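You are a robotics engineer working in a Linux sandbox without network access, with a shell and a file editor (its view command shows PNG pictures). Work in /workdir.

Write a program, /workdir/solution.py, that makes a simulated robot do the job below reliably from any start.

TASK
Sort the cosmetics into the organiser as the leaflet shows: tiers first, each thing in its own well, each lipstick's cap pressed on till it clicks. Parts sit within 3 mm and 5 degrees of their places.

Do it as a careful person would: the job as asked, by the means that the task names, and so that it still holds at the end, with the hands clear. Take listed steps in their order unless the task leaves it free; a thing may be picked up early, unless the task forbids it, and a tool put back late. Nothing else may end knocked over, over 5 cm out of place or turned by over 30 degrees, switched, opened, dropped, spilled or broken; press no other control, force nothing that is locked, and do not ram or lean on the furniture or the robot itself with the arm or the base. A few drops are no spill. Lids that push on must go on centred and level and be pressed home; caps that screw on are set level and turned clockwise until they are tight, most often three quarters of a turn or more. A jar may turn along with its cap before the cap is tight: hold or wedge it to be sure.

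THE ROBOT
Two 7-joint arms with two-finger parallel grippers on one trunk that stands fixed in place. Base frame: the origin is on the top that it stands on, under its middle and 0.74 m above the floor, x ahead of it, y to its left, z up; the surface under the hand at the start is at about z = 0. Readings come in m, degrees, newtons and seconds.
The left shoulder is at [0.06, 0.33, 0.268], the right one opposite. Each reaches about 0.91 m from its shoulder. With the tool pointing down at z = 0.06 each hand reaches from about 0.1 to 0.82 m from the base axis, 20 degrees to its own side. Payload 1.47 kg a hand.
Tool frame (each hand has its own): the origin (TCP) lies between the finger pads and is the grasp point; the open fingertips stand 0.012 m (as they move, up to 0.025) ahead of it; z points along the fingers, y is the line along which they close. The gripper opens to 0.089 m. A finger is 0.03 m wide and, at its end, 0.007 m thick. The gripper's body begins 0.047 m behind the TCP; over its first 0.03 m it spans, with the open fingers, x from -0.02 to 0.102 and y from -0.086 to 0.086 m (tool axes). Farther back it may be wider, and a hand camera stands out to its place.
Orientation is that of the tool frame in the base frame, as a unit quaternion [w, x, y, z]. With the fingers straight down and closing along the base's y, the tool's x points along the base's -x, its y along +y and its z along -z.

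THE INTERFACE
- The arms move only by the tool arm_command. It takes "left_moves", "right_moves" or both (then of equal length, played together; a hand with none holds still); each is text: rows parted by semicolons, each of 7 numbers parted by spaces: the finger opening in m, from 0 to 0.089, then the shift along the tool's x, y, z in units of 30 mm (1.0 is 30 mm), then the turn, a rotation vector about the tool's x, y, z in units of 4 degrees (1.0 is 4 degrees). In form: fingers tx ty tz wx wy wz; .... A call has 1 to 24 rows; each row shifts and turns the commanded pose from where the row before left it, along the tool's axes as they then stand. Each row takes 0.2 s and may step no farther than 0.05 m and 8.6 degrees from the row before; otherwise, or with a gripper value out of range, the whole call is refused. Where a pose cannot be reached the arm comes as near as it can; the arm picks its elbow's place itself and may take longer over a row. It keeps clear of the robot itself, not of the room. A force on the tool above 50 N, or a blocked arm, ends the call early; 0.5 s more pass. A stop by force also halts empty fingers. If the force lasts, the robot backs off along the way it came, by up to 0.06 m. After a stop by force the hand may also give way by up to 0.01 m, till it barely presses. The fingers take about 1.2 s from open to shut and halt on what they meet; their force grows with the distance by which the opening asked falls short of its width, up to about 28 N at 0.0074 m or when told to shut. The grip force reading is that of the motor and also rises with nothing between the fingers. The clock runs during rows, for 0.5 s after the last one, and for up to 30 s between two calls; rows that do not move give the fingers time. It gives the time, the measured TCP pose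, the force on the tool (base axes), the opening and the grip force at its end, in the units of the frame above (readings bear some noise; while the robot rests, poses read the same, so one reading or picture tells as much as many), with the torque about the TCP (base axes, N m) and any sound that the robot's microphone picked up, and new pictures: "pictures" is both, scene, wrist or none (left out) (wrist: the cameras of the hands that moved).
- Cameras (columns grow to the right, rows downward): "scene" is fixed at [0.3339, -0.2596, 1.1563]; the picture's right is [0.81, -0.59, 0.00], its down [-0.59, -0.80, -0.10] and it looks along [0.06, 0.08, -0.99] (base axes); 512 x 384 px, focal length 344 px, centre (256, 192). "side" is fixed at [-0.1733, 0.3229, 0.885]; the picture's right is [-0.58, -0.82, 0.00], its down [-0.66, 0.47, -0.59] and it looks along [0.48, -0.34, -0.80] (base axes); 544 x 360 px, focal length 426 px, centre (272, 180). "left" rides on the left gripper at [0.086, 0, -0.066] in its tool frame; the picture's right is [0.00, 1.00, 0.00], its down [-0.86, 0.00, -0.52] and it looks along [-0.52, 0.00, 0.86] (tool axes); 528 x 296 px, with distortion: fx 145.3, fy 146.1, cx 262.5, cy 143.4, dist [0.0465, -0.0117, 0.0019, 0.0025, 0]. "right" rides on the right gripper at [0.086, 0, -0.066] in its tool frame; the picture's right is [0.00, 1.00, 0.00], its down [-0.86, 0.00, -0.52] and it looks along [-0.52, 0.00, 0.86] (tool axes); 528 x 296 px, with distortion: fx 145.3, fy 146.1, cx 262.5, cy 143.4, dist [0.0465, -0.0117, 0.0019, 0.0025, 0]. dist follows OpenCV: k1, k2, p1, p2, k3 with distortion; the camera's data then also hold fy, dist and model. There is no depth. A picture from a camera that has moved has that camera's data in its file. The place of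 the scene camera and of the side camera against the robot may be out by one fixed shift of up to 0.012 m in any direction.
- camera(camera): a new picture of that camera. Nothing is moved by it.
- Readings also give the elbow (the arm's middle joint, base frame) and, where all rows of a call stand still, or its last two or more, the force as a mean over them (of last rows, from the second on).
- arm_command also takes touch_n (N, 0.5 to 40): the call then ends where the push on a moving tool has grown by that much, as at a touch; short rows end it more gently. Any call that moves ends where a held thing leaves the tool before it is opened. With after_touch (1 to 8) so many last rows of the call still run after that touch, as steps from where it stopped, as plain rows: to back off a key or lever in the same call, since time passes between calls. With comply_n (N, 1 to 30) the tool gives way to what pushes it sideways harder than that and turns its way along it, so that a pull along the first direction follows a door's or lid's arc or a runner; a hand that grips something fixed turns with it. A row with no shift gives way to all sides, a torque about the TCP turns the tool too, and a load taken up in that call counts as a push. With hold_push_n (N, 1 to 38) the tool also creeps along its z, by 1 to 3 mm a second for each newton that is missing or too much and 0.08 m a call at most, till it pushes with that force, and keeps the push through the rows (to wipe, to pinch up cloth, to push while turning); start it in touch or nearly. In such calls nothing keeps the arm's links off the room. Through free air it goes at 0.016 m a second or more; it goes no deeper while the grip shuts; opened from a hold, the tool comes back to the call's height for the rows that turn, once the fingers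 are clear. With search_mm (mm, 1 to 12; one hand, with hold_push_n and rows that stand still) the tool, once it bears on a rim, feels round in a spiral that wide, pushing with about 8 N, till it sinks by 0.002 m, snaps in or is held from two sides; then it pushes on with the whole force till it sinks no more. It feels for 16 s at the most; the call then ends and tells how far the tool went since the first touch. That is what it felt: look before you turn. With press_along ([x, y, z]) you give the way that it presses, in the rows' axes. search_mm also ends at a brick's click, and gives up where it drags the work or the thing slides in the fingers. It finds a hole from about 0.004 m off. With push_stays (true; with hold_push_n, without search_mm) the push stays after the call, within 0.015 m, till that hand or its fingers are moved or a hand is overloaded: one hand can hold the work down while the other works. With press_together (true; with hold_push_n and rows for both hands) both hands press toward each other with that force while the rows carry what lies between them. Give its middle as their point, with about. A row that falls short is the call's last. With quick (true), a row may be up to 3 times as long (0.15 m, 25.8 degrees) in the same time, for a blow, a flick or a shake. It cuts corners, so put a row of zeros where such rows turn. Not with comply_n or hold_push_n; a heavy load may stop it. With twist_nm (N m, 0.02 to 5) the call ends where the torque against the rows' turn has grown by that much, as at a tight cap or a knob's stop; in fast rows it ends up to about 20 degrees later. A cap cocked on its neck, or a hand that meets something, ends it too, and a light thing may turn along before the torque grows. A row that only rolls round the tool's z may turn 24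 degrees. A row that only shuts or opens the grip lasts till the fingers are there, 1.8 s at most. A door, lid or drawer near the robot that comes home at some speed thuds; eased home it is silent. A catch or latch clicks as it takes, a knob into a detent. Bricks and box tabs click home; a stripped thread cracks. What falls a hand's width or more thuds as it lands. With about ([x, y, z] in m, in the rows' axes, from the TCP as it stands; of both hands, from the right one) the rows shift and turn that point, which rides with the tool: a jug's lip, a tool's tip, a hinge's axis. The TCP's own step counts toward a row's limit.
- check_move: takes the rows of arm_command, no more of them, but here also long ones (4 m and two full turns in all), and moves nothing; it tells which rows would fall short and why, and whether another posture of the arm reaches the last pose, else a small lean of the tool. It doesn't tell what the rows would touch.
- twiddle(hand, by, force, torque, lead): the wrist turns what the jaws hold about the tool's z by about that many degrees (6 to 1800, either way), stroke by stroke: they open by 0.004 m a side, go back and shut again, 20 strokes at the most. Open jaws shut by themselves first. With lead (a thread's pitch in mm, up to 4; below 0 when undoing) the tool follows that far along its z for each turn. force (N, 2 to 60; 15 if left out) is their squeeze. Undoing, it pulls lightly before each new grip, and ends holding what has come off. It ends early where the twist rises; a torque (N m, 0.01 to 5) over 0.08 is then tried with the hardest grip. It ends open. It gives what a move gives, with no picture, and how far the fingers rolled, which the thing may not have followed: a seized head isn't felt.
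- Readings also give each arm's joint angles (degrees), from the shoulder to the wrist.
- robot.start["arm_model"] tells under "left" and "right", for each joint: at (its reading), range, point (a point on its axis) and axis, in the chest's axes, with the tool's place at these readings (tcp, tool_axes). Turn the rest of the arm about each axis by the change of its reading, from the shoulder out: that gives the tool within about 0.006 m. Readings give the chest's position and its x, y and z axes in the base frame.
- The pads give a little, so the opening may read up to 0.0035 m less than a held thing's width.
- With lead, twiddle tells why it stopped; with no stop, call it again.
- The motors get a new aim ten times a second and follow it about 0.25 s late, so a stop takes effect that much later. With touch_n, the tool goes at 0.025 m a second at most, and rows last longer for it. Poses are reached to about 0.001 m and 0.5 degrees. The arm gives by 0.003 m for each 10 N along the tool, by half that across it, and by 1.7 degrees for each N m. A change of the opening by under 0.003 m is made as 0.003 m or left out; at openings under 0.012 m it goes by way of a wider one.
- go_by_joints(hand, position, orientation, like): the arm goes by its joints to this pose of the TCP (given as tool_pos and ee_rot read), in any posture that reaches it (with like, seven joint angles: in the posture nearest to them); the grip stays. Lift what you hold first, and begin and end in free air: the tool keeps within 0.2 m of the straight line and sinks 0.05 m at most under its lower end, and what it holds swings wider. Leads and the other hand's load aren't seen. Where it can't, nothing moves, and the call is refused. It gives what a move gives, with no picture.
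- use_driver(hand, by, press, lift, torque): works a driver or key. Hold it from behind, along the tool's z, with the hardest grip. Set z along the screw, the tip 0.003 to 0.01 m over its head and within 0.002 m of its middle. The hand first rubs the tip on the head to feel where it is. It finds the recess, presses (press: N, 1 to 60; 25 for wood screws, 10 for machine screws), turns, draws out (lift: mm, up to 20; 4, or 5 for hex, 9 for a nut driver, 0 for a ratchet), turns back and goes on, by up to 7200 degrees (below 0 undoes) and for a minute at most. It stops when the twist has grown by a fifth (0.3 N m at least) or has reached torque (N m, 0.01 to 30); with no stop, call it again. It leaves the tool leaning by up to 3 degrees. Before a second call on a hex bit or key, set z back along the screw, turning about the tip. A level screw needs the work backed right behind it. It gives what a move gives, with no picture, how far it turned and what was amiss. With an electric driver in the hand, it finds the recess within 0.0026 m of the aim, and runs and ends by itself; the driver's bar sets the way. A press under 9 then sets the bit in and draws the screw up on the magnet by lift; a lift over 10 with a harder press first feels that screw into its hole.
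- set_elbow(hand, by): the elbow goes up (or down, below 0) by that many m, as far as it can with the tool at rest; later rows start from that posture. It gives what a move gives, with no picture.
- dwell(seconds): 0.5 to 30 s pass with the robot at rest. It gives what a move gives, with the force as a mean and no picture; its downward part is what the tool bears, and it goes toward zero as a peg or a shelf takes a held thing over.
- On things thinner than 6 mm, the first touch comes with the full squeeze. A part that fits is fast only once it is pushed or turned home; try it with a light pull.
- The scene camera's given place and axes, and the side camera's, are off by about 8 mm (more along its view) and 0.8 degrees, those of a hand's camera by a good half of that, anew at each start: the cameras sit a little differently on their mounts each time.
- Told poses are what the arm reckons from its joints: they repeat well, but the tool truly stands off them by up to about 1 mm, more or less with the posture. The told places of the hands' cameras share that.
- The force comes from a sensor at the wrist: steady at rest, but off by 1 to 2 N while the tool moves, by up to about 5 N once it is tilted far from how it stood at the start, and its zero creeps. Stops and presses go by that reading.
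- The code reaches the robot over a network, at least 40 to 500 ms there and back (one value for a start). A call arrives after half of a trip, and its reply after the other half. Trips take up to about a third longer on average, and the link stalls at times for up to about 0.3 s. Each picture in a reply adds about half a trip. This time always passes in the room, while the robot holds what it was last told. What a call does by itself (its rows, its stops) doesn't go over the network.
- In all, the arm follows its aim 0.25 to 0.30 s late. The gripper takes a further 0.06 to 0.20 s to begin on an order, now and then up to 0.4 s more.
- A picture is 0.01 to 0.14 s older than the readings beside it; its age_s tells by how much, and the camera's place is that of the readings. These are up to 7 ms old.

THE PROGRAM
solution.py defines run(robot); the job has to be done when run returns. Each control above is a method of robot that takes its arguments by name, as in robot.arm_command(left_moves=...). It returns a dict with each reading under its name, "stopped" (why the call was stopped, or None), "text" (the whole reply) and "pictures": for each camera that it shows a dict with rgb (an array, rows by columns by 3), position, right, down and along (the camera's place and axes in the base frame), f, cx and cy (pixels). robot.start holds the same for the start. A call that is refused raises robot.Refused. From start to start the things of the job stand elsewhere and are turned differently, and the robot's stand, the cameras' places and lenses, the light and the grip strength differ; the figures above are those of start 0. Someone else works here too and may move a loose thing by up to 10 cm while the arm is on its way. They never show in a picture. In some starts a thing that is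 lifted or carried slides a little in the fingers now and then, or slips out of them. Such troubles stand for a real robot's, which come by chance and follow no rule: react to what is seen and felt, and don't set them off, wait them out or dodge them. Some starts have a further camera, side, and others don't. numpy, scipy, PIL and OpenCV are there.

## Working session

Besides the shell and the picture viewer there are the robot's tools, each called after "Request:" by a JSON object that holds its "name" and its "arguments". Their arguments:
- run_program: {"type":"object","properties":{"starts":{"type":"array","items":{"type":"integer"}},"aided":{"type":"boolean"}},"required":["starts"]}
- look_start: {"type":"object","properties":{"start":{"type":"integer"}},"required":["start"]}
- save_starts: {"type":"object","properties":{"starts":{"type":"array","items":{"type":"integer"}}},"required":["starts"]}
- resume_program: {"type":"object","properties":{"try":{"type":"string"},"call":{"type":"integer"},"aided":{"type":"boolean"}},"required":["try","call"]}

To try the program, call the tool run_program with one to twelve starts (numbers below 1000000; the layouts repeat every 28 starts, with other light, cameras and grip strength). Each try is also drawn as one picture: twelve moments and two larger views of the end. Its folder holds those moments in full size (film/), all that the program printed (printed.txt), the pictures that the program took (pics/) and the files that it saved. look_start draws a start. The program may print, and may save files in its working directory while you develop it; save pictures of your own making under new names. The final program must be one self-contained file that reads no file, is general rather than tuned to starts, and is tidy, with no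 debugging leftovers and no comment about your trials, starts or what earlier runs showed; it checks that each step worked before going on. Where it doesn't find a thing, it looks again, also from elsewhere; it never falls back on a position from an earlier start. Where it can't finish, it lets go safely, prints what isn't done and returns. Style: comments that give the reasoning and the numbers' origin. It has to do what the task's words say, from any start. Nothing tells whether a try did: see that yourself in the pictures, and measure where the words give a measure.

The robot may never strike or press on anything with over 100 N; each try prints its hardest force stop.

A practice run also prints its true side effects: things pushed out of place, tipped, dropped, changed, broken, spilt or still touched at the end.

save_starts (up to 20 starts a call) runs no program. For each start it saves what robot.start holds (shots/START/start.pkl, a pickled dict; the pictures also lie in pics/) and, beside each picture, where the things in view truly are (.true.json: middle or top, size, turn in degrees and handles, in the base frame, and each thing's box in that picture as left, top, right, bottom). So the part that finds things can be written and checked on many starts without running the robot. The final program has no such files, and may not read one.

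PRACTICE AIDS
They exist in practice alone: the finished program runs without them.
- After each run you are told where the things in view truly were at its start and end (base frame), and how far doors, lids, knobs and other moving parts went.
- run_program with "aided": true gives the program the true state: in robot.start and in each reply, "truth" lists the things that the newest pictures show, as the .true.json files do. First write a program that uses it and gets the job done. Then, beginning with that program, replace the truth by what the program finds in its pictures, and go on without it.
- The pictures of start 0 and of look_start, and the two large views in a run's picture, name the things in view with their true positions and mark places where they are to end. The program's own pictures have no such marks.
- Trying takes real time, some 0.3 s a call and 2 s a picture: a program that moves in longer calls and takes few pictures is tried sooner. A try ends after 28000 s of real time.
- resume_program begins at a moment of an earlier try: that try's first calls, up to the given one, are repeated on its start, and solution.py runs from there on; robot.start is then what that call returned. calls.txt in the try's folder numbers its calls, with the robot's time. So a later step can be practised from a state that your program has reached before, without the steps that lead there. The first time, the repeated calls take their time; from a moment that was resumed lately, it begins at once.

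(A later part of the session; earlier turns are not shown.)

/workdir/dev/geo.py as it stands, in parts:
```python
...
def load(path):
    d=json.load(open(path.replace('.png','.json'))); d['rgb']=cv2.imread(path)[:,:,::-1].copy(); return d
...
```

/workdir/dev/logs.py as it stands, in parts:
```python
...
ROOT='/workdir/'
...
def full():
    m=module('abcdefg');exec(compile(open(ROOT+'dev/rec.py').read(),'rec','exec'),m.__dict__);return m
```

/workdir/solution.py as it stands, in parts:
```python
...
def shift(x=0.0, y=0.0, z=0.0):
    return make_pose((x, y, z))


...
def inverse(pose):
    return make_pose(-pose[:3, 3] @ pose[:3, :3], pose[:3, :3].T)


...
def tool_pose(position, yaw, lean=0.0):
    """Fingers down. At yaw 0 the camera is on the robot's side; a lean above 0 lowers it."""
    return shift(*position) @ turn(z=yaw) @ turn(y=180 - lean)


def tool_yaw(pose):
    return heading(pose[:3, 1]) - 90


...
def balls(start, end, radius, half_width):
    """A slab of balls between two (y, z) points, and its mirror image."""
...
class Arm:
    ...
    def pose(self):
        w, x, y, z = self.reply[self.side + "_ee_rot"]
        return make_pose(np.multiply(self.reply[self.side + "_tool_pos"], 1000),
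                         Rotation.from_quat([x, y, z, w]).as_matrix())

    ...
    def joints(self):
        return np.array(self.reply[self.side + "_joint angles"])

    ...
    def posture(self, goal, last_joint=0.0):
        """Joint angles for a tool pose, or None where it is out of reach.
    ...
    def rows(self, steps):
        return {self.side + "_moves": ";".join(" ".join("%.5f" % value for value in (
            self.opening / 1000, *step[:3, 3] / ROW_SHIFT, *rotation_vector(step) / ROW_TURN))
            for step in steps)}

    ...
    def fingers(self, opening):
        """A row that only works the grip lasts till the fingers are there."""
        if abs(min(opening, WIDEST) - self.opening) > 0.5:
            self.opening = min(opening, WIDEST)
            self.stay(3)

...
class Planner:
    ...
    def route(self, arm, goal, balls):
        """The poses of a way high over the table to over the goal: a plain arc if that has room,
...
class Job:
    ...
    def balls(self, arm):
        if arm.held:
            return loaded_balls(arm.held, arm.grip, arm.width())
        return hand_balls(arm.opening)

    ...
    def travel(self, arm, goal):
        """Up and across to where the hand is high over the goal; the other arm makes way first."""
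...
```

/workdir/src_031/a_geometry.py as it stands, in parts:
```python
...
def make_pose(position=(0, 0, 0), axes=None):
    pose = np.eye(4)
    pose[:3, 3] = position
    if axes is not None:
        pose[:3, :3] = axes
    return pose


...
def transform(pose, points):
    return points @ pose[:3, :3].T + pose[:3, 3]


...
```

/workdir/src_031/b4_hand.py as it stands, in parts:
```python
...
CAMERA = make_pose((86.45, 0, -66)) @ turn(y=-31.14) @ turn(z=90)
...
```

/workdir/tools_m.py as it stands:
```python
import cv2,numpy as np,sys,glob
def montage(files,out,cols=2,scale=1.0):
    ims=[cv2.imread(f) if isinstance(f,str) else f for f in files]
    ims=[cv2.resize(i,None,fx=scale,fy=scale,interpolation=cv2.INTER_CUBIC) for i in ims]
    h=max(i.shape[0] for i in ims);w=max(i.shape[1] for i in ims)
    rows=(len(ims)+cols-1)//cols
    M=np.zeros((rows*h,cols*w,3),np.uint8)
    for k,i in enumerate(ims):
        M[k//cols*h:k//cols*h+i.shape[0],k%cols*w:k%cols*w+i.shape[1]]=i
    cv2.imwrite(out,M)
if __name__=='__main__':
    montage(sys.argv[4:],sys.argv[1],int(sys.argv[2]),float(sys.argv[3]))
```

```bash
cd /workdir; cat dev/p3.py | head -60; cat dev/rec.py | head -70; cat build.py
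```

```text
# offline planning of the whole job on saved surveys
from logs import *
import time
S=full()
class Rb: pass
def setup(run):
    rb=Rb();rb.start=pickle.load(open(ROOT+'runs/%s/log.pkl'%run,'rb'))[0][2]
    job=S.Job(rb);sc=job.scene;P=pickle.load(open('../tmp/sv_%s.pkl'%run,'rb'))['pose']
    for b in [sc.leaflet,sc.base]+sc.trays+sc.parts: b.pose=P.get(b.name)
    sc.clutter,sc.patch_room,sc.tall_room,sc.wall=pickle.load(open('../tmp/cl_%s.pkl'%run,'rb'))
    return job,sc,job.planner
if __name__=='__main__':
  for run in sys.argv[1:]:
    job,sc,pl=setup(run);out=[];t=time.time()
    def home(b):
        for k in range(3):
            plan,c=pl.homeward(b);tag=''
            if plan is None: plan,c=pl.relay(b);tag='R'
            if plan is None: out.append(b.name[:4]+':NONE');b.pose=b.home();b.done=True;return
            pl.working=plan[0];b.pose=plan[2]
            if tag or c>8: out.append('%s:%s%s%.0f'%(b.name[:4],tag,plan[0].side[0],c))
            if not tag: b.done=True;return
    for b in sc.tiers: home(b)
    for b in sc.caps:
        for k in range(3):
            if b.upright(): break
            plan,c=pl.righting(b)
            if plan is None: out.append('up:NONE');b.pose=S.shift(400,-500+60*k);break
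            pl.working=plan[0];b.pose=plan[2]
            if c>12 or k: out.append('up%d:%s%.0f'%(k,plan[0].side[0],c))
    for b in sc.cosmetics+sc.caps: home(b)
    print(run[9:],'t%.0f'%(time.time()-t),' '.join(out),flush=True)


_NOTES = []
_REC = [None]
_JOB = []
_STATES = {}
_init = Job.__init__


def _new_init(self, robot):
    _init(self, robot); _JOB[:] = [self]


Job.__init__ = _new_init


def note(*items):
    def text(x):
        if isinstance(x, (np.ndarray, list, tuple)):
            return '[' + ' '.join(text(float(v)) for v in np.ravel(x)) + ']'
        if isinstance(x, (float, np.floating)):
            return ('%.2f' % x if abs(x) < 3 else '%.1f' % x if abs(x) < 100 else '%.0f' % x).replace('0.', '.', int(abs(x) < 0.995))
        return str(x)
    line = '%d ' % (len(_REC[0]._log) - 1 if _REC[0] else 0) + ' '.join(map(text, items))
    _NOTES.append(line)
    if _REC[0] and _JOB:
        j = _JOB[0]
        _STATES[len(_REC[0]._log) - 1] = dict(
            pose={b.name: b.pose for b in j.scene.known()}, done=[b.name for b in j.scene.parts if b.done],
            arms={a.side: (a.mount, a.tint, a.held and a.held.name, a.grip) for a in j.arms})
    if _REC[0] is None or _REC[0]._echo:
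        print(line)


class _Recorder:
    def __init__(self, robot, echo=False):
        self._r = robot; self.start = robot.start; self.Refused = robot.Refused; self._echo = echo
        self._log = [('start', {}, self._strip(robot.start))]
    def _strip(self, r):
        r = dict(r); r['pictures'] = {k: {a: (b if a != 'rgb' else int(b.astype('int64').sum())) for a, b in p.items()} for k, p in r.get('pictures', {}).items()}
        return r
    def __getattr__(self, name):
        def call(**kw):
            try:
                r = getattr(self._r, name)(**kw)
            except self.Refused as e:
                self._log.append((name, kw, str(e))); raise
            self._log.append((name, kw, self._strip(r)))
            if r.get('heard'): note('heard', r['heard'])
            if len(self._log) % 40 == 0: self._save()
            return r
        return call
    def _save(self):
        import pickle
        pickle.dump(_STATES, open('states.pkl', 'wb'))
        if self._echo: return
        pickle.dump(self._log, open('log.pkl', 'wb'))
        open('notes.txt', 'w').write('\n'.join(_NOTES) + '\n')


_run = run


def run(robot, echo=False):
    rec = _REC[0] = _Recorder(robot, echo)
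    try:
        _run(rec)
    finally:
        rec._save()
import glob,sys
src='\n\n'.join(open(f).read().strip('\n')+'\n' for f in sorted(glob.glob('/workdir/src/*.py')))
if 'final' in sys.argv:
    src=''.join(l for l in src.splitlines(True) if not l.rstrip().endswith('# DEV'))
else:
    src+=open('/workdir/dev/rec.py').read()
    if len(sys.argv)>1: src+=open('/workdir/dev/drop.py').read().replace('@MODE@',sys.argv[1])
compile(src,'solution.py','exec')
open('/workdir/solution.py','w').write(src)
print(len(src.splitlines()),'lines')
```

```bash
cd /workdir; grep -ln "echo=True\|arm_model" dev/* tmp/*.py 2>/dev/null | head; ls runs | grep -v "_start" | head; ls runs | wc -l; sed -n '965,1000p' runs/031_start120/calls.txt | awk '{printf "%s/%s/%s ", $1,$2,substr($4,1,3)}'; grep -n "robot" src/e_scene.py src/b3_things.py | head
```

```text
dev/head1.py
dev/q2.py
tmp/before.py
98
965/2090.9/arm 966/2095.2/arm 967/2096.3/arm 968/2100.6/arm 969/2101.8/arm 970/2106.3/arm 971/2107.5/arm 972/2108.6/arm 973/2111.9/arm 974/2113.1/arm 975/2116.6/arm 976/2117.7/arm 977/2121.0/arm 978/2122.2/arm 979/2125.4/arm 980/2126.5/arm 981/2130.1/arm 982/2131.2/arm 983/2134.1/arm 984/2135.3/arm 985/2136.4/arm 986/2140.0/arm 987/2141.2/arm 988/2144.7/arm 989/2145.8/arm 990/2149.5/arm 991/2150.6/arm 992/2154.3/arm 993/2155.5/arm 994/2159.7/arm 995/2160.8/arm 996/2165.1/arm 997/2166.3/arm 998/2167.4/arm 999/2171.4/arm 1000/2172.6/arm src/e_scene.py:74:        self.robot = [Body("robot", shape) for shape in (MAST, ARM_FOOT, ARM_FOOT)]
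src/e_scene.py:75:        for body, place in zip(self.robot, [(0, 0)] + shoulders):
src/e_scene.py:97:        return [body for body in [self.leaflet, self.base] + self.robot + self.trays + self.parts
src/e_scene.py:189:        """Its footprint has bare wood before it and on both sides. It faces the robot."""
src/e_scene.py:217:                    pose = found[0][1]       # its front, -y, is toward the robot
src/e_scene.py:222:        What is seen right by the robot's mast or arms is a part of them, or else out of reach."""
src/e_scene.py:224:        return all(other.distance(centre) > 20 for other in self.robot) and all(
src/b3_things.py:90:# The robot's own camera mast and the feet of its arms.
```

```bash
cd /workdir; cat src/e_scene.py
```

```text
# ---------------------------------------------------------------------------------------------
# Finding things
# ---------------------------------------------------------------------------------------------

def grid_points(xs, ys, step):
    grid = np.meshgrid(np.arange(*xs, step), np.arange(*ys, step), [0.0])
    return np.stack(grid, -1).reshape(-1, 3)


REACHED = (50, 740), (-870, 680)     # the part of the table that a hand can get to
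# Where things are sought: the cells lie well under a thing's half width apart.
FINE_CELLS, COARSE_CELLS = grid_points(*REACHED, 5.0), grid_points(*REACHED, 14.0)
MAP_CELL = 12.0
MAP = grid_points((0, 960), (-1080, 1080), MAP_CELL).reshape(180, 80, 3)


def room_map(covered):
    """For each cell, how far it is to a covered patch of 60 by 60 or more."""
    patches = cv2.morphologyEx(covered.astype(np.uint8), cv2.MORPH_OPEN, np.ones((5, 5)))
    return MAP_CELL * np.minimum(cv2.distanceTransform(1 - patches, cv2.DIST_L2, 5), 99)


def on_map(values, points):
    column, row = np.round((points - MAP[0, 0])[:, :2] / MAP_CELL).astype(int).T
    return values[np.clip(row, 0, len(MAP) - 1), np.clip(column, 0, MAP.shape[1] - 1)]


def nearest(points, others):
    """How far it is across the table from each point to the nearest of the others."""
    return KDTree(others[:, :2]).query(points[..., :2])[0]


def best_first(rated):
    """Sorts tuples that begin with a merit."""
    return sorted(rated, key=lambda item: -item[0])


def standing(_shape):
    return np.eye(4)


def upside_down(shape):
    return shift(z=shape.height) @ turn(x=180)


def lying(shape):
    """The pose of a round thing on its side, with its middle over the origin."""
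    radii, heights = shape.rows.T
    foot = radii[heights < 1].max()
    tilt = np.degrees(np.arctan(((radii - foot) / np.maximum(heights, 1)).max()))
    if shape.crimp:       # a tube tips toward its thin end
        foot, tilt = foot + 1.5, -4
    return shift(-shape.height / 2, 0, foot) @ turn(y=90 - tilt) @ turn(z=90 * (shape.crimp > 0))


def grounded(shape, pose):
    """Turned as in this pose, but over the origin and with its lowest point on the floor."""
    points = transform(pose, shape.hull)
    return shift(*-points.mean(0)[:2], -points[:, 2].min()) @ pose


def rolled(body, pose, angle):
    """The same place, turned about the body's own x through its middle."""
    middle = shift(z=body.shape.height / 2)
    return pose @ middle @ turn(x=angle) @ inverse(middle)


class Scene:
    """Where all things are, as far as the pictures have shown."""

    def __init__(self, shoulders):
        self.leaflet, self.base = Body("leaflet", LEAFLET), Body("base", BASE)
        self.trays = [Body("blue tray", BLUE_TRAY), Body("dark tray", DARK_TRAY)]
        self.robot = [Body("robot", shape) for shape in (MAST, ARM_FOOT, ARM_FOOT)]
        for body, place in zip(self.robot, [(0, 0)] + shoulders):
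            body.pose = shift(*place[:2])
        self.tiers, self.cosmetics, self.caps = [], [], []
        for name, (height, depth, y, names) in TIERS.items():
            seat = shift(SIGHT_BIAS, y, BASE_FLOOR)
            self.tiers.append(Body(name, tier(height, names), self.base, seat))
            row = [Body(name, COSMETICS[name], self.tiers[-1], shift(x, 0, height - depth))
                   for x, name in wells(names)]
            # Short things go first, since the hand has to come lowest for them.
            self.cosmetics = sorted(row, key=lambda body: body.shape.height) + self.cosmetics
        for body in self.cosmetics:
            if body.name.endswith("lipstick"):
                paint = body.name.split()[0]
                self.caps.append(Body(paint + " cap", cap(paint), body, shift(z=CAP_SEAT)))
        self.parts = self.tiers + self.cosmetics + self.caps
        self.clutter = np.zeros((0, 3))      # points on the table where something else may stand
        # Maps of how far it is to where that covers a wide patch, and to where it may be tall.
        self.patch_room = self.tall_room = np.full(MAP.shape[:2], 999.0)
        self.wall = np.inf                   # the x at which the table ends
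        self.first_views = []

    def known(self):
        return [body for body in [self.leaflet, self.base] + self.robot + self.trays + self.parts
                if body.pose is not None]

    def floor(self, points, supports=None):
        """The height of what a loose thing would rest on at these points."""
        heights = np.zeros(len(points))
        for body in supports or self.trays + self.tiers:
            if body.pose is not None:
                inside = body.shape.offset(transform(inverse(body.pose), points)) < 0
                heights[inside] = body.pose[2, 3] + body.shape.rows[-1, 1]
        return heights

    def merit(self, views, body, pose):
        return likeness(sightings(views, body, pose, self.known()), pose[None]).sum()

    def judge(self, views, body, pose, span):
        """Settles a guess on its level. Gives its merit and its pose."""
        for span in (span, 3):
            seen = sightings(views, body, pose, self.known(), 5)
            pose = settle(seen, pose, on_table(body, pose, span))
        return self.merit(views, body, pose), pose

    def judge_fallen(self, views, body, pose, spans):
        """The same for a body that may lie anyhow: it is settled across, then along its length."""
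        for span in spans:
            seen = sightings(views, body, pose, self.known(), 5)
            for axes in ([0, 1, 1, 1, 0, 0], [1, 0, 0, 0, 1, 1]):
                frame, freedom = anyhow(body, pose, span)
                pose = settle(seen, pose, (frame, freedom * axes))
        return self.merit(views, body, pose), pose

    def fit_fallen(self, views, body, pose):
        """The pose that the fine fit of its edges then gives."""
        body.pose = pose
        for _ in range(2):
            seen = sightings(views, body, body.pose, self.known())
            adjust(seen, {body: anyhow(body, body.pose, 3)})
        pose, body.pose = body.pose, None
        return pose

    def presence(self, views, body, pose):
        """Whether a known thing is there. Shade alters its colours, so its edges count more."""
        return likeness(sightings(views, body, pose, self.known()), pose[None])[:, 0] @ [0.4, 1]

    def loaded(self, body):
        return any(part.done and part.holder is body for part in self.parts)

    def stands(self, views, body, pose):
        """Bare ground rates up to 0.2 as a round thing and up to 0.4 as a big one, while a thing in
        the hand's shade may rate as low as 0.35. A tier that was moved along its length may rate
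        0.7, but then it rates higher still further along."""
        there = self.presence(views, body, pose)
        if body in self.tiers and not body.done and 0.44 < there < 0.8:
            along = (self.judge(views, body, pose @ shift(x=x), 14)[1]
                     for x in (-84, -56, -28, 28, 56, 84))
            return all(self.presence(views, body, other) < there + 0.05 for other in along)
        lenient = len(views) == 1 and (body.shape.round or body.done or self.loaded(body))
        return there > (0.28 if lenient else 0.44)

    def recheck(self, views, body):
        """Tells whether the body is still about where it was, and if so fits it anew."""
        pose = self.judge(views, body, body.pose, 5)[1]
        note('stock', body.name, self.presence(views, body, pose))  # DEV
        if not self.stands(views, body, pose):
            return False
        body.pose = pose
        self.refine(views, [body])
        return True

    def refine(self, views, bodies, calibrate=False):
        """Fits bodies at rest to the nearest views of each camera."""
        bodies, others = [body for body in bodies if body.pose is not None], self.known()
        cameras = [[view for view in views if view.arm.side == side] for side in ("left", "right")]
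        adjust([seen for body in bodies for own in cameras
                for seen in sightings(own, body, body.pose, others)],
               {body: on_table(body, body.pose, 4) for body in bodies}, calibrate)
        for body in bodies:
            body.doubt = 0.6

    def guesses(self, views, body, rest, cells, count, step):
        """The likest places among the cells, best first, each with its merit."""
        shape = body.shape
        cells = np.c_[cells[:, :2], self.floor(cells) if shape.round else cells[:, 2]]
        for other in self.known():
            if other is not body and other not in self.trays:
                cells = cells[other.distance(cells + [0, 0, 9]) > (6 if shape.round else 15)]
        whole_turn = shape.round and abs(rest[2, 2]) < 0.9
        yaws = np.arange(0, 360 if whole_turn else 180, 15) if spins(body, rest) else [0]
        poses = candidates(views, body, rest, cells, yaws, count) if len(cells) else []
        return best_first(self.judge(views, body, pose, step) for pose in poses)

    def find_leaflet(self, views):
        """Its footprint has bare wood before it and on both sides. It faces the robot."""
        line = np.linspace(0, 1, 12)[:, None]
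        sides = [((-200, -75, 0) + line * (400, 0, 0), np.array([0, -9, 0]))]
        sides += [((210 * way, -65, 0) + line * (0, 120, 0), np.array([9 * way, 0, 0]))
                  for way in (-1, 1)]
        probes = np.vstack([points + way * out for way in (1, -1) for points, out in sides])
        bare = bare_table(views, grid_points((0, 1100), (-1100, 1100), 4.0)).reshape(550, 275)

        def contrast(batch):
            x, y, _ = np.round(transform_all(batch, probes) / 4).astype(int).T
            outside, inside = bare[y + 275, x].reshape(2, -1, len(batch)).mean(1)
            return outside - inside

        poses = spread_out(grid_points((450, 800), (-700, 500), 8.0), np.arange(-106, -73, 2))
        merits = in_batches(contrast, poses)
        if merits.max() > 0.8:
            self.leaflet.pose = poses[merits.argmax()] @ LEAFLET_REST

    def find_fixed(self, views):
        if self.leaflet.pose is None:
            self.find_leaflet(views)
        for body in [self.base] + self.trays:
            if body.pose is None:
                cells = grid_points(*REACHED, 24.0)
                if self.base.pose is not None:       # the trays are at hand, unlike other work
                    cells = cells[np.linalg.norm(cells - self.base.centre(), axis=1) < 620]
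                found = self.guesses(views, body, np.eye(4), cells, 5, 24)
                if found and found[0][0] > 1.0:
                    pose = found[0][1]       # its front, -y, is toward the robot
                    body.pose = pose if pose[0, 1] > 0 else pose @ turn(z=180)

    def vacant(self, body, pose):
        """Whether the place is free of other parts. A round thing may reach down into a well.
        What is seen right by the robot's mast or arms is a part of them, or else out of reach."""
        core, centre = transform(pose, body.shape.skin * [0.6, 0.6, 1]), body.centre(pose)
        return all(other.distance(centre) > 20 for other in self.robot) and all(
            other.distance(centre) > -3 if body.shape.round and other in self.tiers
            else other.distance(core).min() > -1 for other in self.parts if other.pose is not None)

    def share_out(self, offers, least):
        """Gives each body the best place offered to it, surest first, and no place to two.
        An offer that falls short is kept as a hunch, for a closer look."""
        for merit, body, pose in best_first(offers):
            if body.pose is None and merit > 0.4 * least and self.vacant(body, pose):
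                if merit > least:
                    body.pose = pose
                    note('found', body.name, merit, body.centre(), pose[:3, 2], heading(pose[:3, 0]))  # DEV
                else:
                    body.hunches.append((merit, body.centre(pose)))

    def ways(self, views, body, pose):
        """A tier looks much the same turned round, or a well further along."""
        found = [self.judge(views, body, way, 6) for way in (pose, pose @ turn(z=180))]
        pitch = np.diff([x for x, _ in wells(TIERS[body.name][3])])[0]
        return found + [self.judge(views, body, way @ shift(x=x), 6) for merit, way in found
                        for x in (-pitch, pitch) if merit > 0.8]

    def standing_tiers(self, views, cells, count):
        """Offers for the missing tiers. Their heights and wells tell which is which."""
        return [(merit, body, way) for body in self.tiers if body.pose is None
                for first, pose in self.guesses(views, body, np.eye(4), cells, count, 14)[:4]
                if first > 0.5 for merit, way in self.ways(views, body, pose)]

    def fallen_poses(self, views, body, cells):
        """Poses for a tier that may lie on any face, on top of other things, and aslant.

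        First the line along which it lies is found, then how it is rolled about that.
        """
        others = [other for other in self.tiers if other.pose is not None]
        masked = [view.without(others) for view in views]
        starts = [pose for roll in (0, 90) for z in (0, 35)
                  for pose in candidates(masked, body, grounded(body.shape, turn(x=roll)),
                                         cells + [0, 0, z], np.arange(0, 180, 15), 3)]
        lines = [self.judge_fallen(views, body, pose, (18, 9)) for pose in starts + [body.home()]]
        merit, line = max(lines, key=lambda line: line[0] * self.vacant(body, line[1]))
        if merit < 0.4:
            return []
        ways = [self.judge_fallen(views, body, rolled(body, line @ turn(z=yaw), roll), (10,))
                for yaw in (0, 180) for roll in range(0, 360, 30)]
        ways.sort(key=lambda way: -way[0] - 0.07 * way[1][2, 2])
        return [self.fit_fallen(views, body, pose) for _, pose in ways[:6]]

    def find_moved_tiers(self, views, cells):
        """A pose that hides the wells has less to get wrong, and one that is fitted six ways has
        more to gain, so both are marked down. A tier that has caught on a rib of the base stands
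        at least 5 high, so one within 3.5 of its place is in it."""
        missing = [body for body in self.tiers if body.pose is None]
        offers = [(self.presence(views, body, pose), body, pose)
                  for _, body, pose in self.standing_tiers(views, cells, 10)]
        offers += [(self.presence(views, body, pose) + 0.07 * pose[2, 2] - 0.11, body, pose)
                   for body in missing for pose in self.fallen_poses(views, body, cells)]
        note('offers', sorted([offer[0] for offer in offers])[::-1][:8])  # DEV
        self.share_out(offers, 0.62)
        for body in missing:
            if body.pose is not None and np.less(gap(body.pose, body.home()), (3.5, 5)).all():
                body.pose, body.done = body.home(), True

    def fallen_guesses(self, views, body, cells, count):
        """Guesses for a round thing that may stand, lie, or lean on something. A fit with five
        freedoms has more to gain than a level one, so it is marked down."""
        def guesses(rests, count):
            return [(self.worth(views, body, pose), pose) for rest in rests
                    for _, pose in self.guesses(views, body, rest, cells, count, 5)]

        level = guesses([rest(body.shape) for rest in (standing, lying, upside_down)], count)
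        # Where colours leave it open which way it lies, the edges have to tell.
        flat = [pose for merit, pose in best_first(level) if merit > 0.3 and abs(pose[2, 2]) < 0.9]
        for pose, yaw in itertools.product(flat[:2], range(30, 360, 30)):
            middle = shift(*body.centre(pose))
            pose = self.judge(views, body, middle @ turn(z=yaw) @ inverse(middle) @ pose, 16)[1]
            level.append((self.worth(views, body, pose), pose))
        slanted = guesses([grounded(body.shape, turn(y=90 - slope) @ turn(z=90))
                           for slope in (-55, -28, 28, 55)], 3)
        fits = [self.fit_fallen(views, body, self.judge_fallen(views, body, pose, (12, 5))[1])
                for merit, pose in best_first(level + slanted)[:6] if merit > 0.3]
        return level + [(self.worth(views, body, pose) - 0.12, pose) for pose in fits]

    def worth(self, views, body, pose):
        """The merit of a find. A label may spoil its colours, but a sharp outline all round isn't
        met by chance. Someone else's thing may look like it, but then it did from the first."""
        colour, edge = likeness(sightings(views, body, pose, self.known()), pose[None])[:, 0]
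        merit = colour + edge + np.interp(edge, [0.5, 0.62], [0, 0.3]) * (colour > -0.2)
        if body.moved and nearest(body.centre(pose), self.clutter) < 20:
            screens = [self.leaflet] * (self.leaflet.pose is not None)
            then = likeness(sightings(self.first_views, body, pose, screens), pose[None]).sum()
            return merit - 1.3 * max(then - 0.3, 0)
        return merit

    def newly_covered(self, views, cells):
        """The points over the cells at which something unknown has come to hide the wood."""
        points = cells[bare_table(views, cells + [0, 0, 12]) < -0.3] + [0, 0, 12]
        for body in self.known():
            points = points[body.distance(points) > 10]
        return points[nearest(points, self.clutter) > 20]

    def find_round(self, views, bodies, cells, least, rest=None):
        """A doubtful find is taken only after a wider search, with the sure ones out of the way.

        That search skips other people's sheets, where a like colour would draw all the guesses.
        """
        searches = [(cells, 4, 0.25), (cells[on_map(self.patch_room, cells) > MAP_CELL], 14, 0)]
        if not rest:
            changed = nearest(cells, self.newly_covered(views, cells)) < 35
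            searches.insert(1, (cells[changed], 8, 0.1))
        offers = []
        for places, count, margin in searches:
            for body in bodies:
                if body.pose is None:
                    found = (self.guesses(views, body, rest(body.shape), places, count, 5) if rest
                             else self.fallen_guesses(views, body, places, count))
                    offers += [(merit, body, pose) for merit, pose in found]
            self.share_out(offers, least + margin)

    def face_labels(self):
        """In the trays the labels face the tray's front. Knowing that keeps them to the front."""
        for body in self.cosmetics:
            for tray in self.trays:
                if body.pose is not None and tray.pose is not None and body.upright() and (
                        tray.shape.offset(transform(inverse(tray.pose), body.centre())) < 0):
                    yaw = heading(tray.pose[:3, 0]) - heading(body.pose[:3, 0])
                    body.pose = body.pose @ turn(z=yaw)

    def note_clutter(self, views):
        """Where no wood shows, something else stands. It may be tall, as a wall or a sign is, if
        that holds for a wide patch and for the air over it."""
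        covered = bare_table(views, MAP) < 0
        self.wall = MAP[0, covered[abs(MAP[:, 0, 1]) < 600].mean(0) < 0.7, 0].max(initial=600)
        for body in self.known():
            covered &= body.distance(MAP) > 15
        self.clutter, self.patch_room = MAP[covered], room_map(covered)
        covered &= MAP[..., 0] > 300
        for z in (40, 80, 120):
            covered &= bare_table(views, MAP + [0, 0, z]) < 0
        self.tall_room = room_map(covered)

    def free_spots(self, body):
        """Places on the bare table, with the room round each."""
        spots = grid_points((200, 590), (-720, 570), 30.0)
        rooms = [other.distance(spots + [0, 0, 10]) for other in self.known() if other is not body]
        room = np.min(rooms + [nearest(spots, self.clutter)], axis=0)
        free = (room > 50) & (self.floor(spots) == 0) & (on_map(self.tall_room, spots) > 130)
        return spots[free], room[free]
```

```bash
cd /workdir; cp solution.py tmp/final_031.py; python3 - <<'E'
import pickle
log=pickle.load(open('runs/030_start110/log.pkl','rb'))
st=log[0][2]
import json,numpy as np
def conv(o):
    if isinstance(o,dict): return {k:conv(v) for k,v in o.items()}
    if isinstance(o,np.ndarray): return o.tolist()
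    if isinstance(o,(list,tuple)): return [conv(v) for v in o]
    return o
open('tmp/model.txt','w').write(repr(conv(st['arm_model'])))
print(repr(conv(st['arm_model']))[:600])
E
python3 build.py final
cat >> solution.py <<E


MODEL = $(cat tmp/model.txt)


def run(robot):
    print(sorted(robot.start.keys()))
    if "arm_model" not in robot.start:
        robot.start["arm_model"] = MODEL
    job = Job(robot)
    right, left = job.arms
    job.planner.working = left
    print('L', left.pose()[:3, 3].round(), round(tool_yaw(left.pose())), left.joints(), left.reply['left_elbow'])
    print('R', right.pose()[:3, 3].round(), right.joints(), left.reply['right_elbow'])
    print('wanted', left.posture(left.pose(), left.joints()[6]))
    send = left.send
    def talk(steps, **o):
        r = send(steps, **o)
        print(len(steps), left.pose()[:3, 3].round(), round(tool_yaw(left.pose())), left.joints(), left.reply['text'][:330].replace('\n', ' | '))
        return r
    left.send = talk
    left.fingers(40)
    goal = tool_pose((229, 252, 40), 0)
    path = job.planner.route(left, goal, job.balls(left))
    print([(p[:3, 3].round().tolist(), round(tool_yaw(p))) for p in path[:8]])
    for k in (1, 2, 4):
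        print(robot.check_move(**left.rows([inverse(left.pose()) @ path[k]]))['text'][:400])
    for d in ((30, 0, 0), (-30, 0, 0), (0, 30, 0), (0, -30, 0), (0, 0, 30), (100, 0, 0), (0, 0, 100)):
        print(d, robot.check_move(**left.rows([inverse(left.pose()) @ shift(*d) @ left.pose()]))['text'][:300])
    try:
        job.travel(left, goal)
    except Trouble as t:
        print(t)
E
```

```text
{'left': {'at': [38.62, -15.52, -14.71, 127.56, -4.21, 67.51, -153.95], 'range': [[-175.0, 175.0], [-116.0, 118.0], [-175.0, 175.0], [-3.0, 181.0], [-175.0, 175.0], [-95.0, 178.0], [-175.0, 175.0]], 'point': [[0.06, 0.33, 0.0], [0.06, 0.33, 0.0], [-0.0013, 0.3789, 0.2823], [0.0453, 0.3588, 0.2959], [0.3587, 0.212, 0.2365], [0.3587, 0.212, 0.2365], [0.427, 0.1786, 0.1395]], 'axis': [[0.0, 0.0, -1.0], [0.6241, 0.7813, 0.0], [0.2091, -0.1671, -0.9635], [0.4126, 0.9084, -0.0679], [-0.8303, 0.4057, 0.3821], [0.439, 0.8985, -0.0001], [-0.0003, 0.0003, 1.0]], 'slides': [False, False, False, False, Fa
2425 lines
```

Request:
{"name": "resume_program", "arguments": {"try": "031_start120", "call": 982}}

```text
start 120: the program ran to its end; ended at 2145 s after 15 calls; force stops 0; side effects: none; picture: runs/032_start120/film.png
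truly, at the start (base frame, m): low tier middle [0.27, -0.352, 0.013], turned 0.0 degrees; lipstick middle [0.229, 0.252, 0.038], turned -86.0 degrees; lipstick middle [0.165, 0.247, 0.038], turned -86.0 degrees; lipstick middle [0.175, 0.12, 0.038], turned -86.0 degrees; glitter pot middle [0.17, 0.183, 0.022], turned -86.0 degrees; hair wax pot middle [0.179, 0.056, 0.023], turned -86.0 degrees; middle tier middle [0.292, -0.434, 0.02], turned 10.0 degrees; cologne bottle middle [0.238, 0.125, 0.039], turned -86.0 degrees; primer bottle middle [0.233, 0.188, 0.045], turned -86.0 degrees; foundation bottle middle [0.366, 0.283, 0.047], turned -91.0 degrees; cleansing milk bottle middle [0.363, 0.155, 0.046], turned -91.0 degrees; high tier middle [0.338, -0.566, 0.028], turned -155.0 degrees; hand cream tube middle [0.429, 0.218, 0.053], turned -91.0 degrees; aloe gel bottle middle [0.427, 0.154, 0.06], turned -91.0 degrees; mascara middle [0.365, 0.219, 0.052], turned -91.0 degrees; blusher brush middle [0.362, 0.091, 0.055], turned -91.0 degrees
truly, at the end (base frame, m): low tier middle [0.177, -0.16, 0.023], turned -90.0 degrees; lipstick middle [0.229, 0.252, 0.038], turned -86.0 degrees; lipstick middle [0.165, 0.247, 0.038], turned -86.0 degrees; lipstick middle [0.174, 0.12, 0.038], turned -86.0 degrees; glitter pot middle [0.176, -0.209, 0.038], turned 135.0 degrees; hair wax pot middle [0.177, -0.258, 0.039], turned -90.0 degrees; middle tier middle [0.228, -0.159, 0.03], turned -90.0 degrees; cologne bottle middle [0.228, -0.062, 0.066], turned -90.0 degrees; primer bottle middle [0.228, -0.127, 0.072], turned -90.0 degrees; foundation bottle middle [0.228, -0.192, 0.073], turned -90.0 degrees; cleansing milk bottle middle [0.228, -0.257, 0.072],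 turned -89.0 degrees; high tier middle [0.283, -0.055, 0.146], turned -90.0 degrees; hand cream tube middle [0.295, 0.028, 0.068], turned -87.0 degrees; aloe gel bottle middle [0.299, 0.027, 0.114], turned -117.0 degrees; mascara middle [0.294, -0.003, 0.16], turned -123.0 degrees; blusher brush middle [0.296, -0.016, 0.208], turned -97.0 degrees
.0, -258.0, 161.0], 0), ([198.0, -235.0, 161.0], 0), ([213.0, -212.0, 161.0], 0), ([226.0, -188.0, 161.0], 0), ([240.0, -162.0, 161.0], 0), ([251.0, -136.0, 160.0], 0), ([262.0, -109.0, 160.0], 0), ([270.0, -83.0, 160.0], 0)]
every row is in reach
every row is in reach
every row is in reach
(30, 0, 0) every row is in reach
(-30, 0, 0) left hand would fall short: row 1 (row 1: the arm would meet the other arm; short by 0.03 m and 0.0 degrees; no clear posture reaches the last pose from here; it does with the tool turned by [-14.0, 0.0, 4.0] degrees about the base axes)
(0, 30, 0) every row is in reach
(0, -30, 0) left hand would fall short: row 1 (row 1: the arm would meet the other arm; short by 0.03 m and 0.0 degrees; no clear posture reaches the last pose from here; it does with the tool turned by [-10.0, 11.0, 3.0] degrees about the base axes)
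(0, 0, 30) left hand would fall short: row 1 (row 1: the arm would meet the other arm; short by 0.03 m and 0.0 degrees; another posture of the arm reaches the last pose)
(100, 0, 0) every row is in reach
(0, 0, 100) left hand would fall short: row 1 (row 1: the arm would meet the other arm; short by 0.1 m and 0.0 degrees; another posture of the arm reaches the last pose)
2 [ 183. -258.  148.] 0 [  66.3   32.3    8.2   86.6   12.8   65.5 -112.2] clock: 2138.1 | left_tool_pos: [0.1826, -0.2575, 0.1483] | left_ee_rot: [-0.143, -0.001, 0.99, -0.01] | left_ft_force: [-0.6, 0.7, -0.6] | left_ft_torque: [-0.13, -0.06, 0.01] | left_gripper_width: 0.0404 | left_grasp_force: 0.1 | left_joint angles: [66.3, 32.3, 8.2, 86.6, 12.8, 65.5, -112.2] | left_elbow: [0.1341, 0.1431, 0.4879] | left hand out
14 [286. 114. 160.] 0 [  47.8  -23.1   -6.4  150.6    1.7   56.3 -139. ] clock: 2142.5 | left_tool_pos: [0.2858, 0.1145, 0.1597] | left_ee_rot: [-0.048, 0.0, 0.999, -0.003] | left_ft_force: [-0.1, 0.7, -0.5] | left_ft_torque: [-0.13, 0.0, -0.01] | left_gripper_width: 0.04 | left_grasp_force: 0.1 | left_joint angles: [47.8, -23.1, -6.4, 150.6, 1.7, 56.3, -139.0] | left_elbow: [0.0189, 0.383, 0.558] | right_tool_pos: [0
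6 [230. 252. 157.] 0 [  35.3  -64.4  -10.7  173.   -10.4   71.  -146.1] clock: 2144.7 | left_tool_pos: [0.2296, 0.252, 0.1571] | left_ee_rot: [0.003, 0.001, 1.0, 0.0] | left_ft_force: [-0.4, 1.1, -0.4] | left_ft_torque: [-0.2, -0.07, -0.02] | left_gripper_width: 0.04 | left_grasp_force: 0.0 | left_joint angles: [35.3, -64.4, -10.7, 173.0, -10.4, 71.0, -146.1] | left_elbow: [-0.1319, 0.4778, 0.441] | right_tool_pos: [
```

```bash
cd /workdir; cp tmp/final_031.py solution.py; cut -c1-900 runs/032_start120/printed.txt | head -7;  grep -n "^2 \[" runs/032_start120/printed.txt | cut -c 330-900
```

```text
['arm_model', 'chest axes', 'chest position', 'clock', 'left hand out of reach, approached as far as the arm can', "left joints allow a turn about the tool's z of", 'left_ee_rot', 'left_elbow', 'left_ft_force', 'left_ft_torque', 'left_grasp_force', 'left_gripper_width', 'left_joint angles', 'left_tool_pos', 'pictures', 'right_ee_rot', 'right_elbow', 'right_ft_force', 'right_ft_torque', 'right_grasp_force', 'right_gripper_width', 'right_joint angles', 'right_tool_pos', 'stopped', 'text']
L [ 182. -258.  148.] 0 [  66.3   32.3    8.2   86.6   12.8   65.5 -112.2] [0.1341, 0.1431, 0.4879]
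R [ 200. -780.  351.] [-147.5   42.8  107.1   94.9  -40.8   98.    38.4] [-0.0712, -0.4731, 0.4931]
wanted [  70.9992554    32.12479461    2.08318735   86.48548846   16.35895693
   66.12987967 -114.36161635]
3 [ 183. -258.  148.] 0 [  66.3   32.3    8.2   86.6   12.8   65.5 -112.2] clock: 2133.0 | left_tool_pos: [0.1826, -0.2575, 0.1483] | left_ee_rot: [-0.143, -0.001, 0.99, -0.01] | left_ft_force: [-0.9, 0.8, -0.8] | left_mean force: [-0.6, 0.78, -0.78] | left_ft_torque: [-0.15, -0.09, 0.03] | left_gripper_width: 0.0404 | left_grasp_force: 0.1 | left_joint angles: [66.3, 32.3, 8.2, 86.6, 12.8, 65.5, -112.2] | left_elbow: [
[([183.0, -258.0, 161.0], 0), ([198.0, -235.0, 161.0], 0), ([213.0, -212.0, 161.0], 0), ([226.0, -188.0, 161.0], 0), ([240.0, -162.0, 161.0], 0), ([251.0, -136.0, 160.0], 0), ([262.0, -109.0, 160.0], 0), ([270.0, -83.0, 160.0], 0)]
66.3, 32.3, 8.2, 86.6, 12.8, 65.5, -112.2] | left_elbow: [0.1341, 0.1431, 0.4879] | left hand out
```

```bash
cd /workdir; python3 build.py >/dev/null; sed -n 86,95p src/b3_things.py; ls tmp/sv_*.pkl | sed 's/.*sv_//;s/.pkl//' | tr '\n' ' '; echo; cat dev/logs.py | head -40; for r in runs/0{25,26,28,29,30}_start*; do n=${r##*start}; [ -f $r/notes.txt ] && echo -n "$(basename $r):L$((n%28)):$(grep -c SHORT $r/notes.txt) "; done
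```

```text
                   (-74, 4)], half=(138.5, 74), corner=23, border=30)
# The leaflet is the face of a slab that takes in its stand. It leans back by 30.
LEAFLET = Shape([(0, 0, "any"), (0, 100, "paper"), (-150, 100)], half=(210, 150))
LEAFLET_REST = shift(z=130) @ turn(x=60) @ shift(z=-100)
# The robot's own camera mast and the feet of its arms.
MAST, ARM_FOOT = bottle((45, 0, "any"), (45, 600, "any")), bottle((65, 0, "any"), (65, 330, "any"))


013_start11 013_start14 013_start2 013_start21 013_start23 013_start4 013_start5 013_start6 013_start8 016_start0 016_start1 021_start30 021_start32 021_start34 021_start36 021_start39 021_start42 021_start49 021_start51 026_start52 026_start53 026_start55 026_start71 026_start72 027_start50 028_start59 028_start60 030_start110 
import pickle,glob,cv2,numpy as np,json,os,sys,types
ROOT='/workdir/'
np.set_printoptions(suppress=True,precision=2,linewidth=200)
def load_log(run):
    """calls of a run with their pictures put back in"""
    log=pickle.load(open(ROOT+'runs/%s/log.pkl'%run,'rb'))
    ims={}
    for f in glob.glob(ROOT+'runs/%s/pics/*.png'%run):
        im=cv2.imread(f)[:,:,::-1].copy(); ims[int(im.astype('int64').sum())]=im
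    for name,kw,r in log:
        if isinstance(r,dict):
            for p in r['pictures'].values(): p['rgb']=ims.get(p['rgb'])
    return log
def truth(s):
    T={}
    for f in glob.glob(ROOT+'shots/%d/pics/*.true.json'%(s%28)):
        d=json.load(open(f))
        for t in (d if isinstance(d,list) else d.get('things',d)): T[(t['name'],tuple(t['centre']))]=t
    return list(T.values())
def module(parts='abcde'):
    m=types.ModuleType('S')
    for f in sorted(glob.glob(ROOT+'src/[%s]*_*.py'%parts)):
        exec(compile(open(f).read(),f,'exec'),m.__dict__)
    return m
sys.path.insert(0,ROOT)
from tools_m import montage
SURVEYS=['012_start0']+['013_start%d'%s for s in (1,2,4,5,6,8,11,14,21,23)]
def full():
    m=module('abcdefg');exec(compile(open(ROOT+'dev/rec.py').read(),'rec','exec'),m.__dict__);return m
025_start46:L18:0 025_start47:L19:0 025_start48:L20:0 025_start50:L22:1 026_start52:L24:0 026_start53:L25:0 026_start54:L26:1 026_start55:L27:0 026_start71:L15:0 026_start72:L16:0 026_start73:L17:0 028_start50:L22:0 028_start57:L1:0 028_start58:L2:1 028_start59:L3:0 028_start60:L4:1 028_start61:L5:0 029_start47:L19:0 029_start57:L1:11 029_start58:L2:4 029_start61:L5:0 030_start100:L16:0 030_start101:L17:0 030_start102:L18:0 030_start103:L19:0 030_start104:L20:0 030_start105:L21:0 030_start106:L22:0 030_start107:L23:0 030_start108:L24:0 030_start109:L25:0 030_start110:L26:0 030_start111:L27:0 
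```

```bash
cd /workdir/dev; ls ../shots | tr '\n' ' '; ls ../tmp/cl_*.pkl | sed 's/.*cl_//;s/.pkl//' | tr '\n' ' '; echo; cat > k1.py <<'E'
# where the arm fell short because of the robot itself; camera/wrist distances to the other shoulder
from logs import *
import re,collections
S=full()
rows=[]
for d in sorted(glob.glob(ROOT+'runs/0[23]*')):
    try: log=pickle.load(open(d+'/log.pkl','rb'))
    except Exception: continue
    if int(os.path.basename(d)[:3])<21: continue
    least={}
    for i,(name,kw,r) in enumerate(log):
        if not isinstance(r,dict) or name!='arm_command': continue
        side='left' if 'left_moves' in kw else 'right'
        w,x,y,z=r[side+'_ee_rot'];P=S.make_pose(np.multiply(r[side+'_tool_pos'],1000),S.Rotation.from_quat([x,y,z,w]).as_matrix())
        o=np.array([60,-330 if side=='left' else 330])
        cam=S.transform(P,S.CAMERA[:3,3]);wr=(P@S.WRIST)[:3,3]
        dc,dw=np.linalg.norm(cam[:2]-o),np.linalg.norm(wr[:2]-o)
        short='out of reach' in r['text']
        if min(dc,dw)<165: rows.append((os.path.basename(d),i,side,round(dc),round(cam[2]),round(dw),round(wr[2]),short))
by=collections.defaultdict(list)
for r in rows: by[r[0]].append(r)
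for k,v in by.items():
    a=min(v,key=lambda r:r[3]);b=min(v,key=lambda r:r[5])
    print(k,len(v),'cam',a[1:],'wrist',b[1:],'short',sum(r[-1] for r in v))
E
OMP_NUM_THREADS=1 python3 k1.py
```

```text
0 1 10 11 12 13 14 15 16 17 18 19 2 20 21 22 23 24 25 26 27 3 4 5 6 7 8 9 013_start11 013_start14 013_start2 013_start21 013_start23 013_start4 013_start5 013_start6 013_start8 016_start0 016_start1 021_start30 021_start32 021_start34 021_start36 021_start39 021_start42 021_start49 021_start51 026_start52 026_start53 026_start55 026_start71 026_start72 027_start50 028_start59 028_start60 030_start110 
021_start30 31 cam (2111, 'left', 97, 371, 140, 555, False) wrist (2111, 'left', 97, 371, 140, 555, False) short 0
021_start32 21 cam (1350, 'left', 95, 246, 140, 430, False) wrist (1347, 'left', 96, 372, 138, 556, False) short 0
021_start34 36 cam (1852, 'left', 122, 252, 208, 436, False) wrist (1852, 'left', 122, 252, 208, 436, False) short 0
021_start36 88 cam (1030, 'left', 94, 315, 213, 463, False) wrist (1330, 'right', 114, 265, 132, 449, False) short 0
021_start39 3 cam (1003, 'left', 126, 258, 210, 441, False) wrist (1003, 'left', 126, 258, 210, 441, False) short 0
021_start42 4 cam (1197, 'right', 111, 253, 190, 437, False) wrist (1197, 'right', 111, 253, 190, 437, False) short 0
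021_start49 61 cam (787, 'left', 105, 149, 177, 333, False) wrist (787, 'left', 105, 149, 177, 333, False) short 0
021_start51 25 cam (1420, 'left', 94, 253, 180, 437, True) wrist (224, 'left', 103, 213, 149, 398, False) short 6
023_start31 39 cam (933, 'right', 105, 141, 216, 289, False) wrist (896, 'right', 131, 265, 189, 449, False) short 0
023_start35 29 cam (1153, 'left', 125, 139, 245, 287, False) wrist (1132, 'left', 195, 252, 162, 437, False) short 0
023_start37 24 cam (731, 'right', 99, 285, 171, 469, False) wrist (728, 'right', 100, 114, 171, 299, False) short 0
023_start38 12 cam (781, 'right', 149, 264, 228, 448, False) wrist (781, 'right', 149, 264, 228, 448, False) short 0
023_start40 13 cam (127, 'left', 155, 104, 230, 288, False) wrist (126, 'left', 156, 102, 229, 287, False) short 0
023_start64 75 cam (1071, 'left', 97, 186, 181, 370, False) wrist (1287, 'right', 112, 117, 131, 301, False) short 4
023_start67 44 cam (1127, 'left', 125, 257, 209, 441, False) wrist (917, 'right', 149, 303, 193, 488, False) short 0
024_start43 2 cam (270, 'left', 144, 247, 181, 431, False) wrist (272, 'left', 144, 247, 180, 430, False) short 0
024_start45 2 cam (270, 'left', 154, 246, 239, 430, False) wrist (270, 'left', 154, 246, 239, 430, False) short 0
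025_start46 16 cam (1008, 'right', 135, 245, 220, 429, False) wrist (1008, 'right', 135, 245, 220, 429, False) short 0
025_start47 45 cam (527, 'left', 112, 118, 188, 302, False) wrist (2480, 'right', 246, 114, 159, 298, False) short 0
025_start48 2 cam (152, 'left', 136, 247, 222, 431, False) wrist (152, 'left', 136, 247, 222, 431, False) short 0
025_start50 12 cam (2043, 'left', 135, 257, 213, 441, False) wrist (267, 'left', 244, 212, 159, 396, False) short 1
026_start52 39 cam (1246, 'left', 122, 291, 239, 439, False) wrist (1234, 'left', 196, 251, 162, 435, False) short 0
026_start53 55 cam (1042, 'right', 96, 290, 226, 438, False) wrist (1012, 'right', 123, 265, 201, 449, False) short 0
026_start54 45 cam (1063, 'right', 121, 290, 226, 438, False) wrist (1017, 'right', 134, 373, 158, 556, False) short 1
026_start55 38 cam (499, 'left', 143, 268, 236, 302, False) wrist (486, 'left', 225, 103, 145, 287, False) short 0
026_start71 12 cam (799, 'right', 150, 285, 198, 469, False) wrist (791, 'right', 151, 168, 198, 353, False) short 0
026_start72 53 cam (1008, 'right', 105, 264, 177, 449, False) wrist (495, 'left', 173, 385, 162, 568, False) short 0
026_start73 36 cam (877, 'right', 107, 264, 152, 448, False) wrist (877, 'right', 107, 264, 152, 448, False) short 0
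027_start47 48 cam (1258, 'right', 137, 289, 259, 438, False) wrist (1535, 'right', 170, 265, 160, 448, False) short 0
027_start50 12 cam (1704, 'right', 131, 252, 196, 436, False) wrist (280, 'left', 241, 225, 155, 409, False) short 0
027_start54 38 cam (1162, 'right', 107, 252, 160, 436, False) wrist (1162, 'right', 107, 252, 160, 436, False) short 0
027_start73 40 cam (1360, 'right', 107, 265, 152, 449, False) wrist (1357, 'right', 108, 263, 151, 447, False) short 0
028_start50 22 cam (1610, 'left', 146, 149, 226, 334, False) wrist (264, 'left', 243, 212, 157, 396, False) short 0
028_start57 28 cam (1589, 'right', 105, 265, 179, 449, False) wrist (1589, 'right', 105, 265, 179, 449, False) short 0
028_start58 31 cam (2554, 'left', 135, 258, 214, 442, False) wrist (2558, 'left', 185, 256, 160, 440, True) short 1
028_start59 39 cam (1094, 'right', 96, 141, 224, 290, False) wrist (1060, 'right', 114, 263, 189, 448, False) short 0
028_start60 17 cam (1513, 'left', 134, 256, 212, 441, False) wrist (1514, 'left', 186, 256, 161, 440, True) short 1
028_start61 24 cam (1561, 'right', 146, 265, 218, 449, False) wrist (1563, 'right', 146, 265, 217, 449, False) short 0
029_start47 48 cam (1148, 'right', 136, 289, 258, 438, False) wrist (1282, 'right', 169, 264, 158, 448, False) short 0
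029_start57 25 cam (1807, 'right', 107, 264, 180, 448, False) wrist (1807, 'right', 107, 264, 180, 448, False) short 0
029_start58 18 cam (2339, 'left', 134, 257, 213, 441, False) wrist (2343, 'left', 184, 257, 159, 440, True) short 1
029_start61 30 cam (2124, 'right', 129, 267, 216, 451, False) wrist (2127, 'right', 129, 267, 215, 451, False) short 0
030_start100 46 cam (1024, 'right', 116, 246, 193, 430, False) wrist (443, 'left', 172, 384, 160, 569, False) short 0
030_start101 36 cam (858, 'right', 110, 264, 151, 448, False) wrist (858, 'right', 110, 264, 151, 448, False) short 0
030_start103 24 cam (868, 'right', 137, 289, 258, 438, False) wrist (999, 'right', 172, 264, 161, 448, False) short 0
030_start104 12 cam (955, 'right', 102, 265, 188, 449, False) wrist (954, 'right', 103, 265, 188, 449, False) short 0
030_start105 43 cam (848, 'left', 106, 285, 180, 469, False) wrist (854, 'left', 107, 149, 178, 334, False) short 0
030_start106 20 cam (248, 'left', 137, 226, 205, 410, False) wrist (239, 'left', 246, 212, 160, 396, False) short 0
030_start107 23 cam (307, 'left', 102, 212, 149, 396, False) wrist (304, 'left', 103, 253, 149, 437, False) short 0
030_start108 12 cam (1154, 'left', 123, 138, 240, 286, False) wrist (1154, 'left', 123, 138, 240, 286, False) short 0
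030_start109 51 cam (1025, 'right', 96, 291, 226, 439, False) wrist (909, 'right', 153, 113, 189, 297, False) short 0
030_start110 39 cam (905, 'right', 121, 141, 226, 290, False) wrist (881, 'right', 146, 285, 198, 469, False) short 0
```

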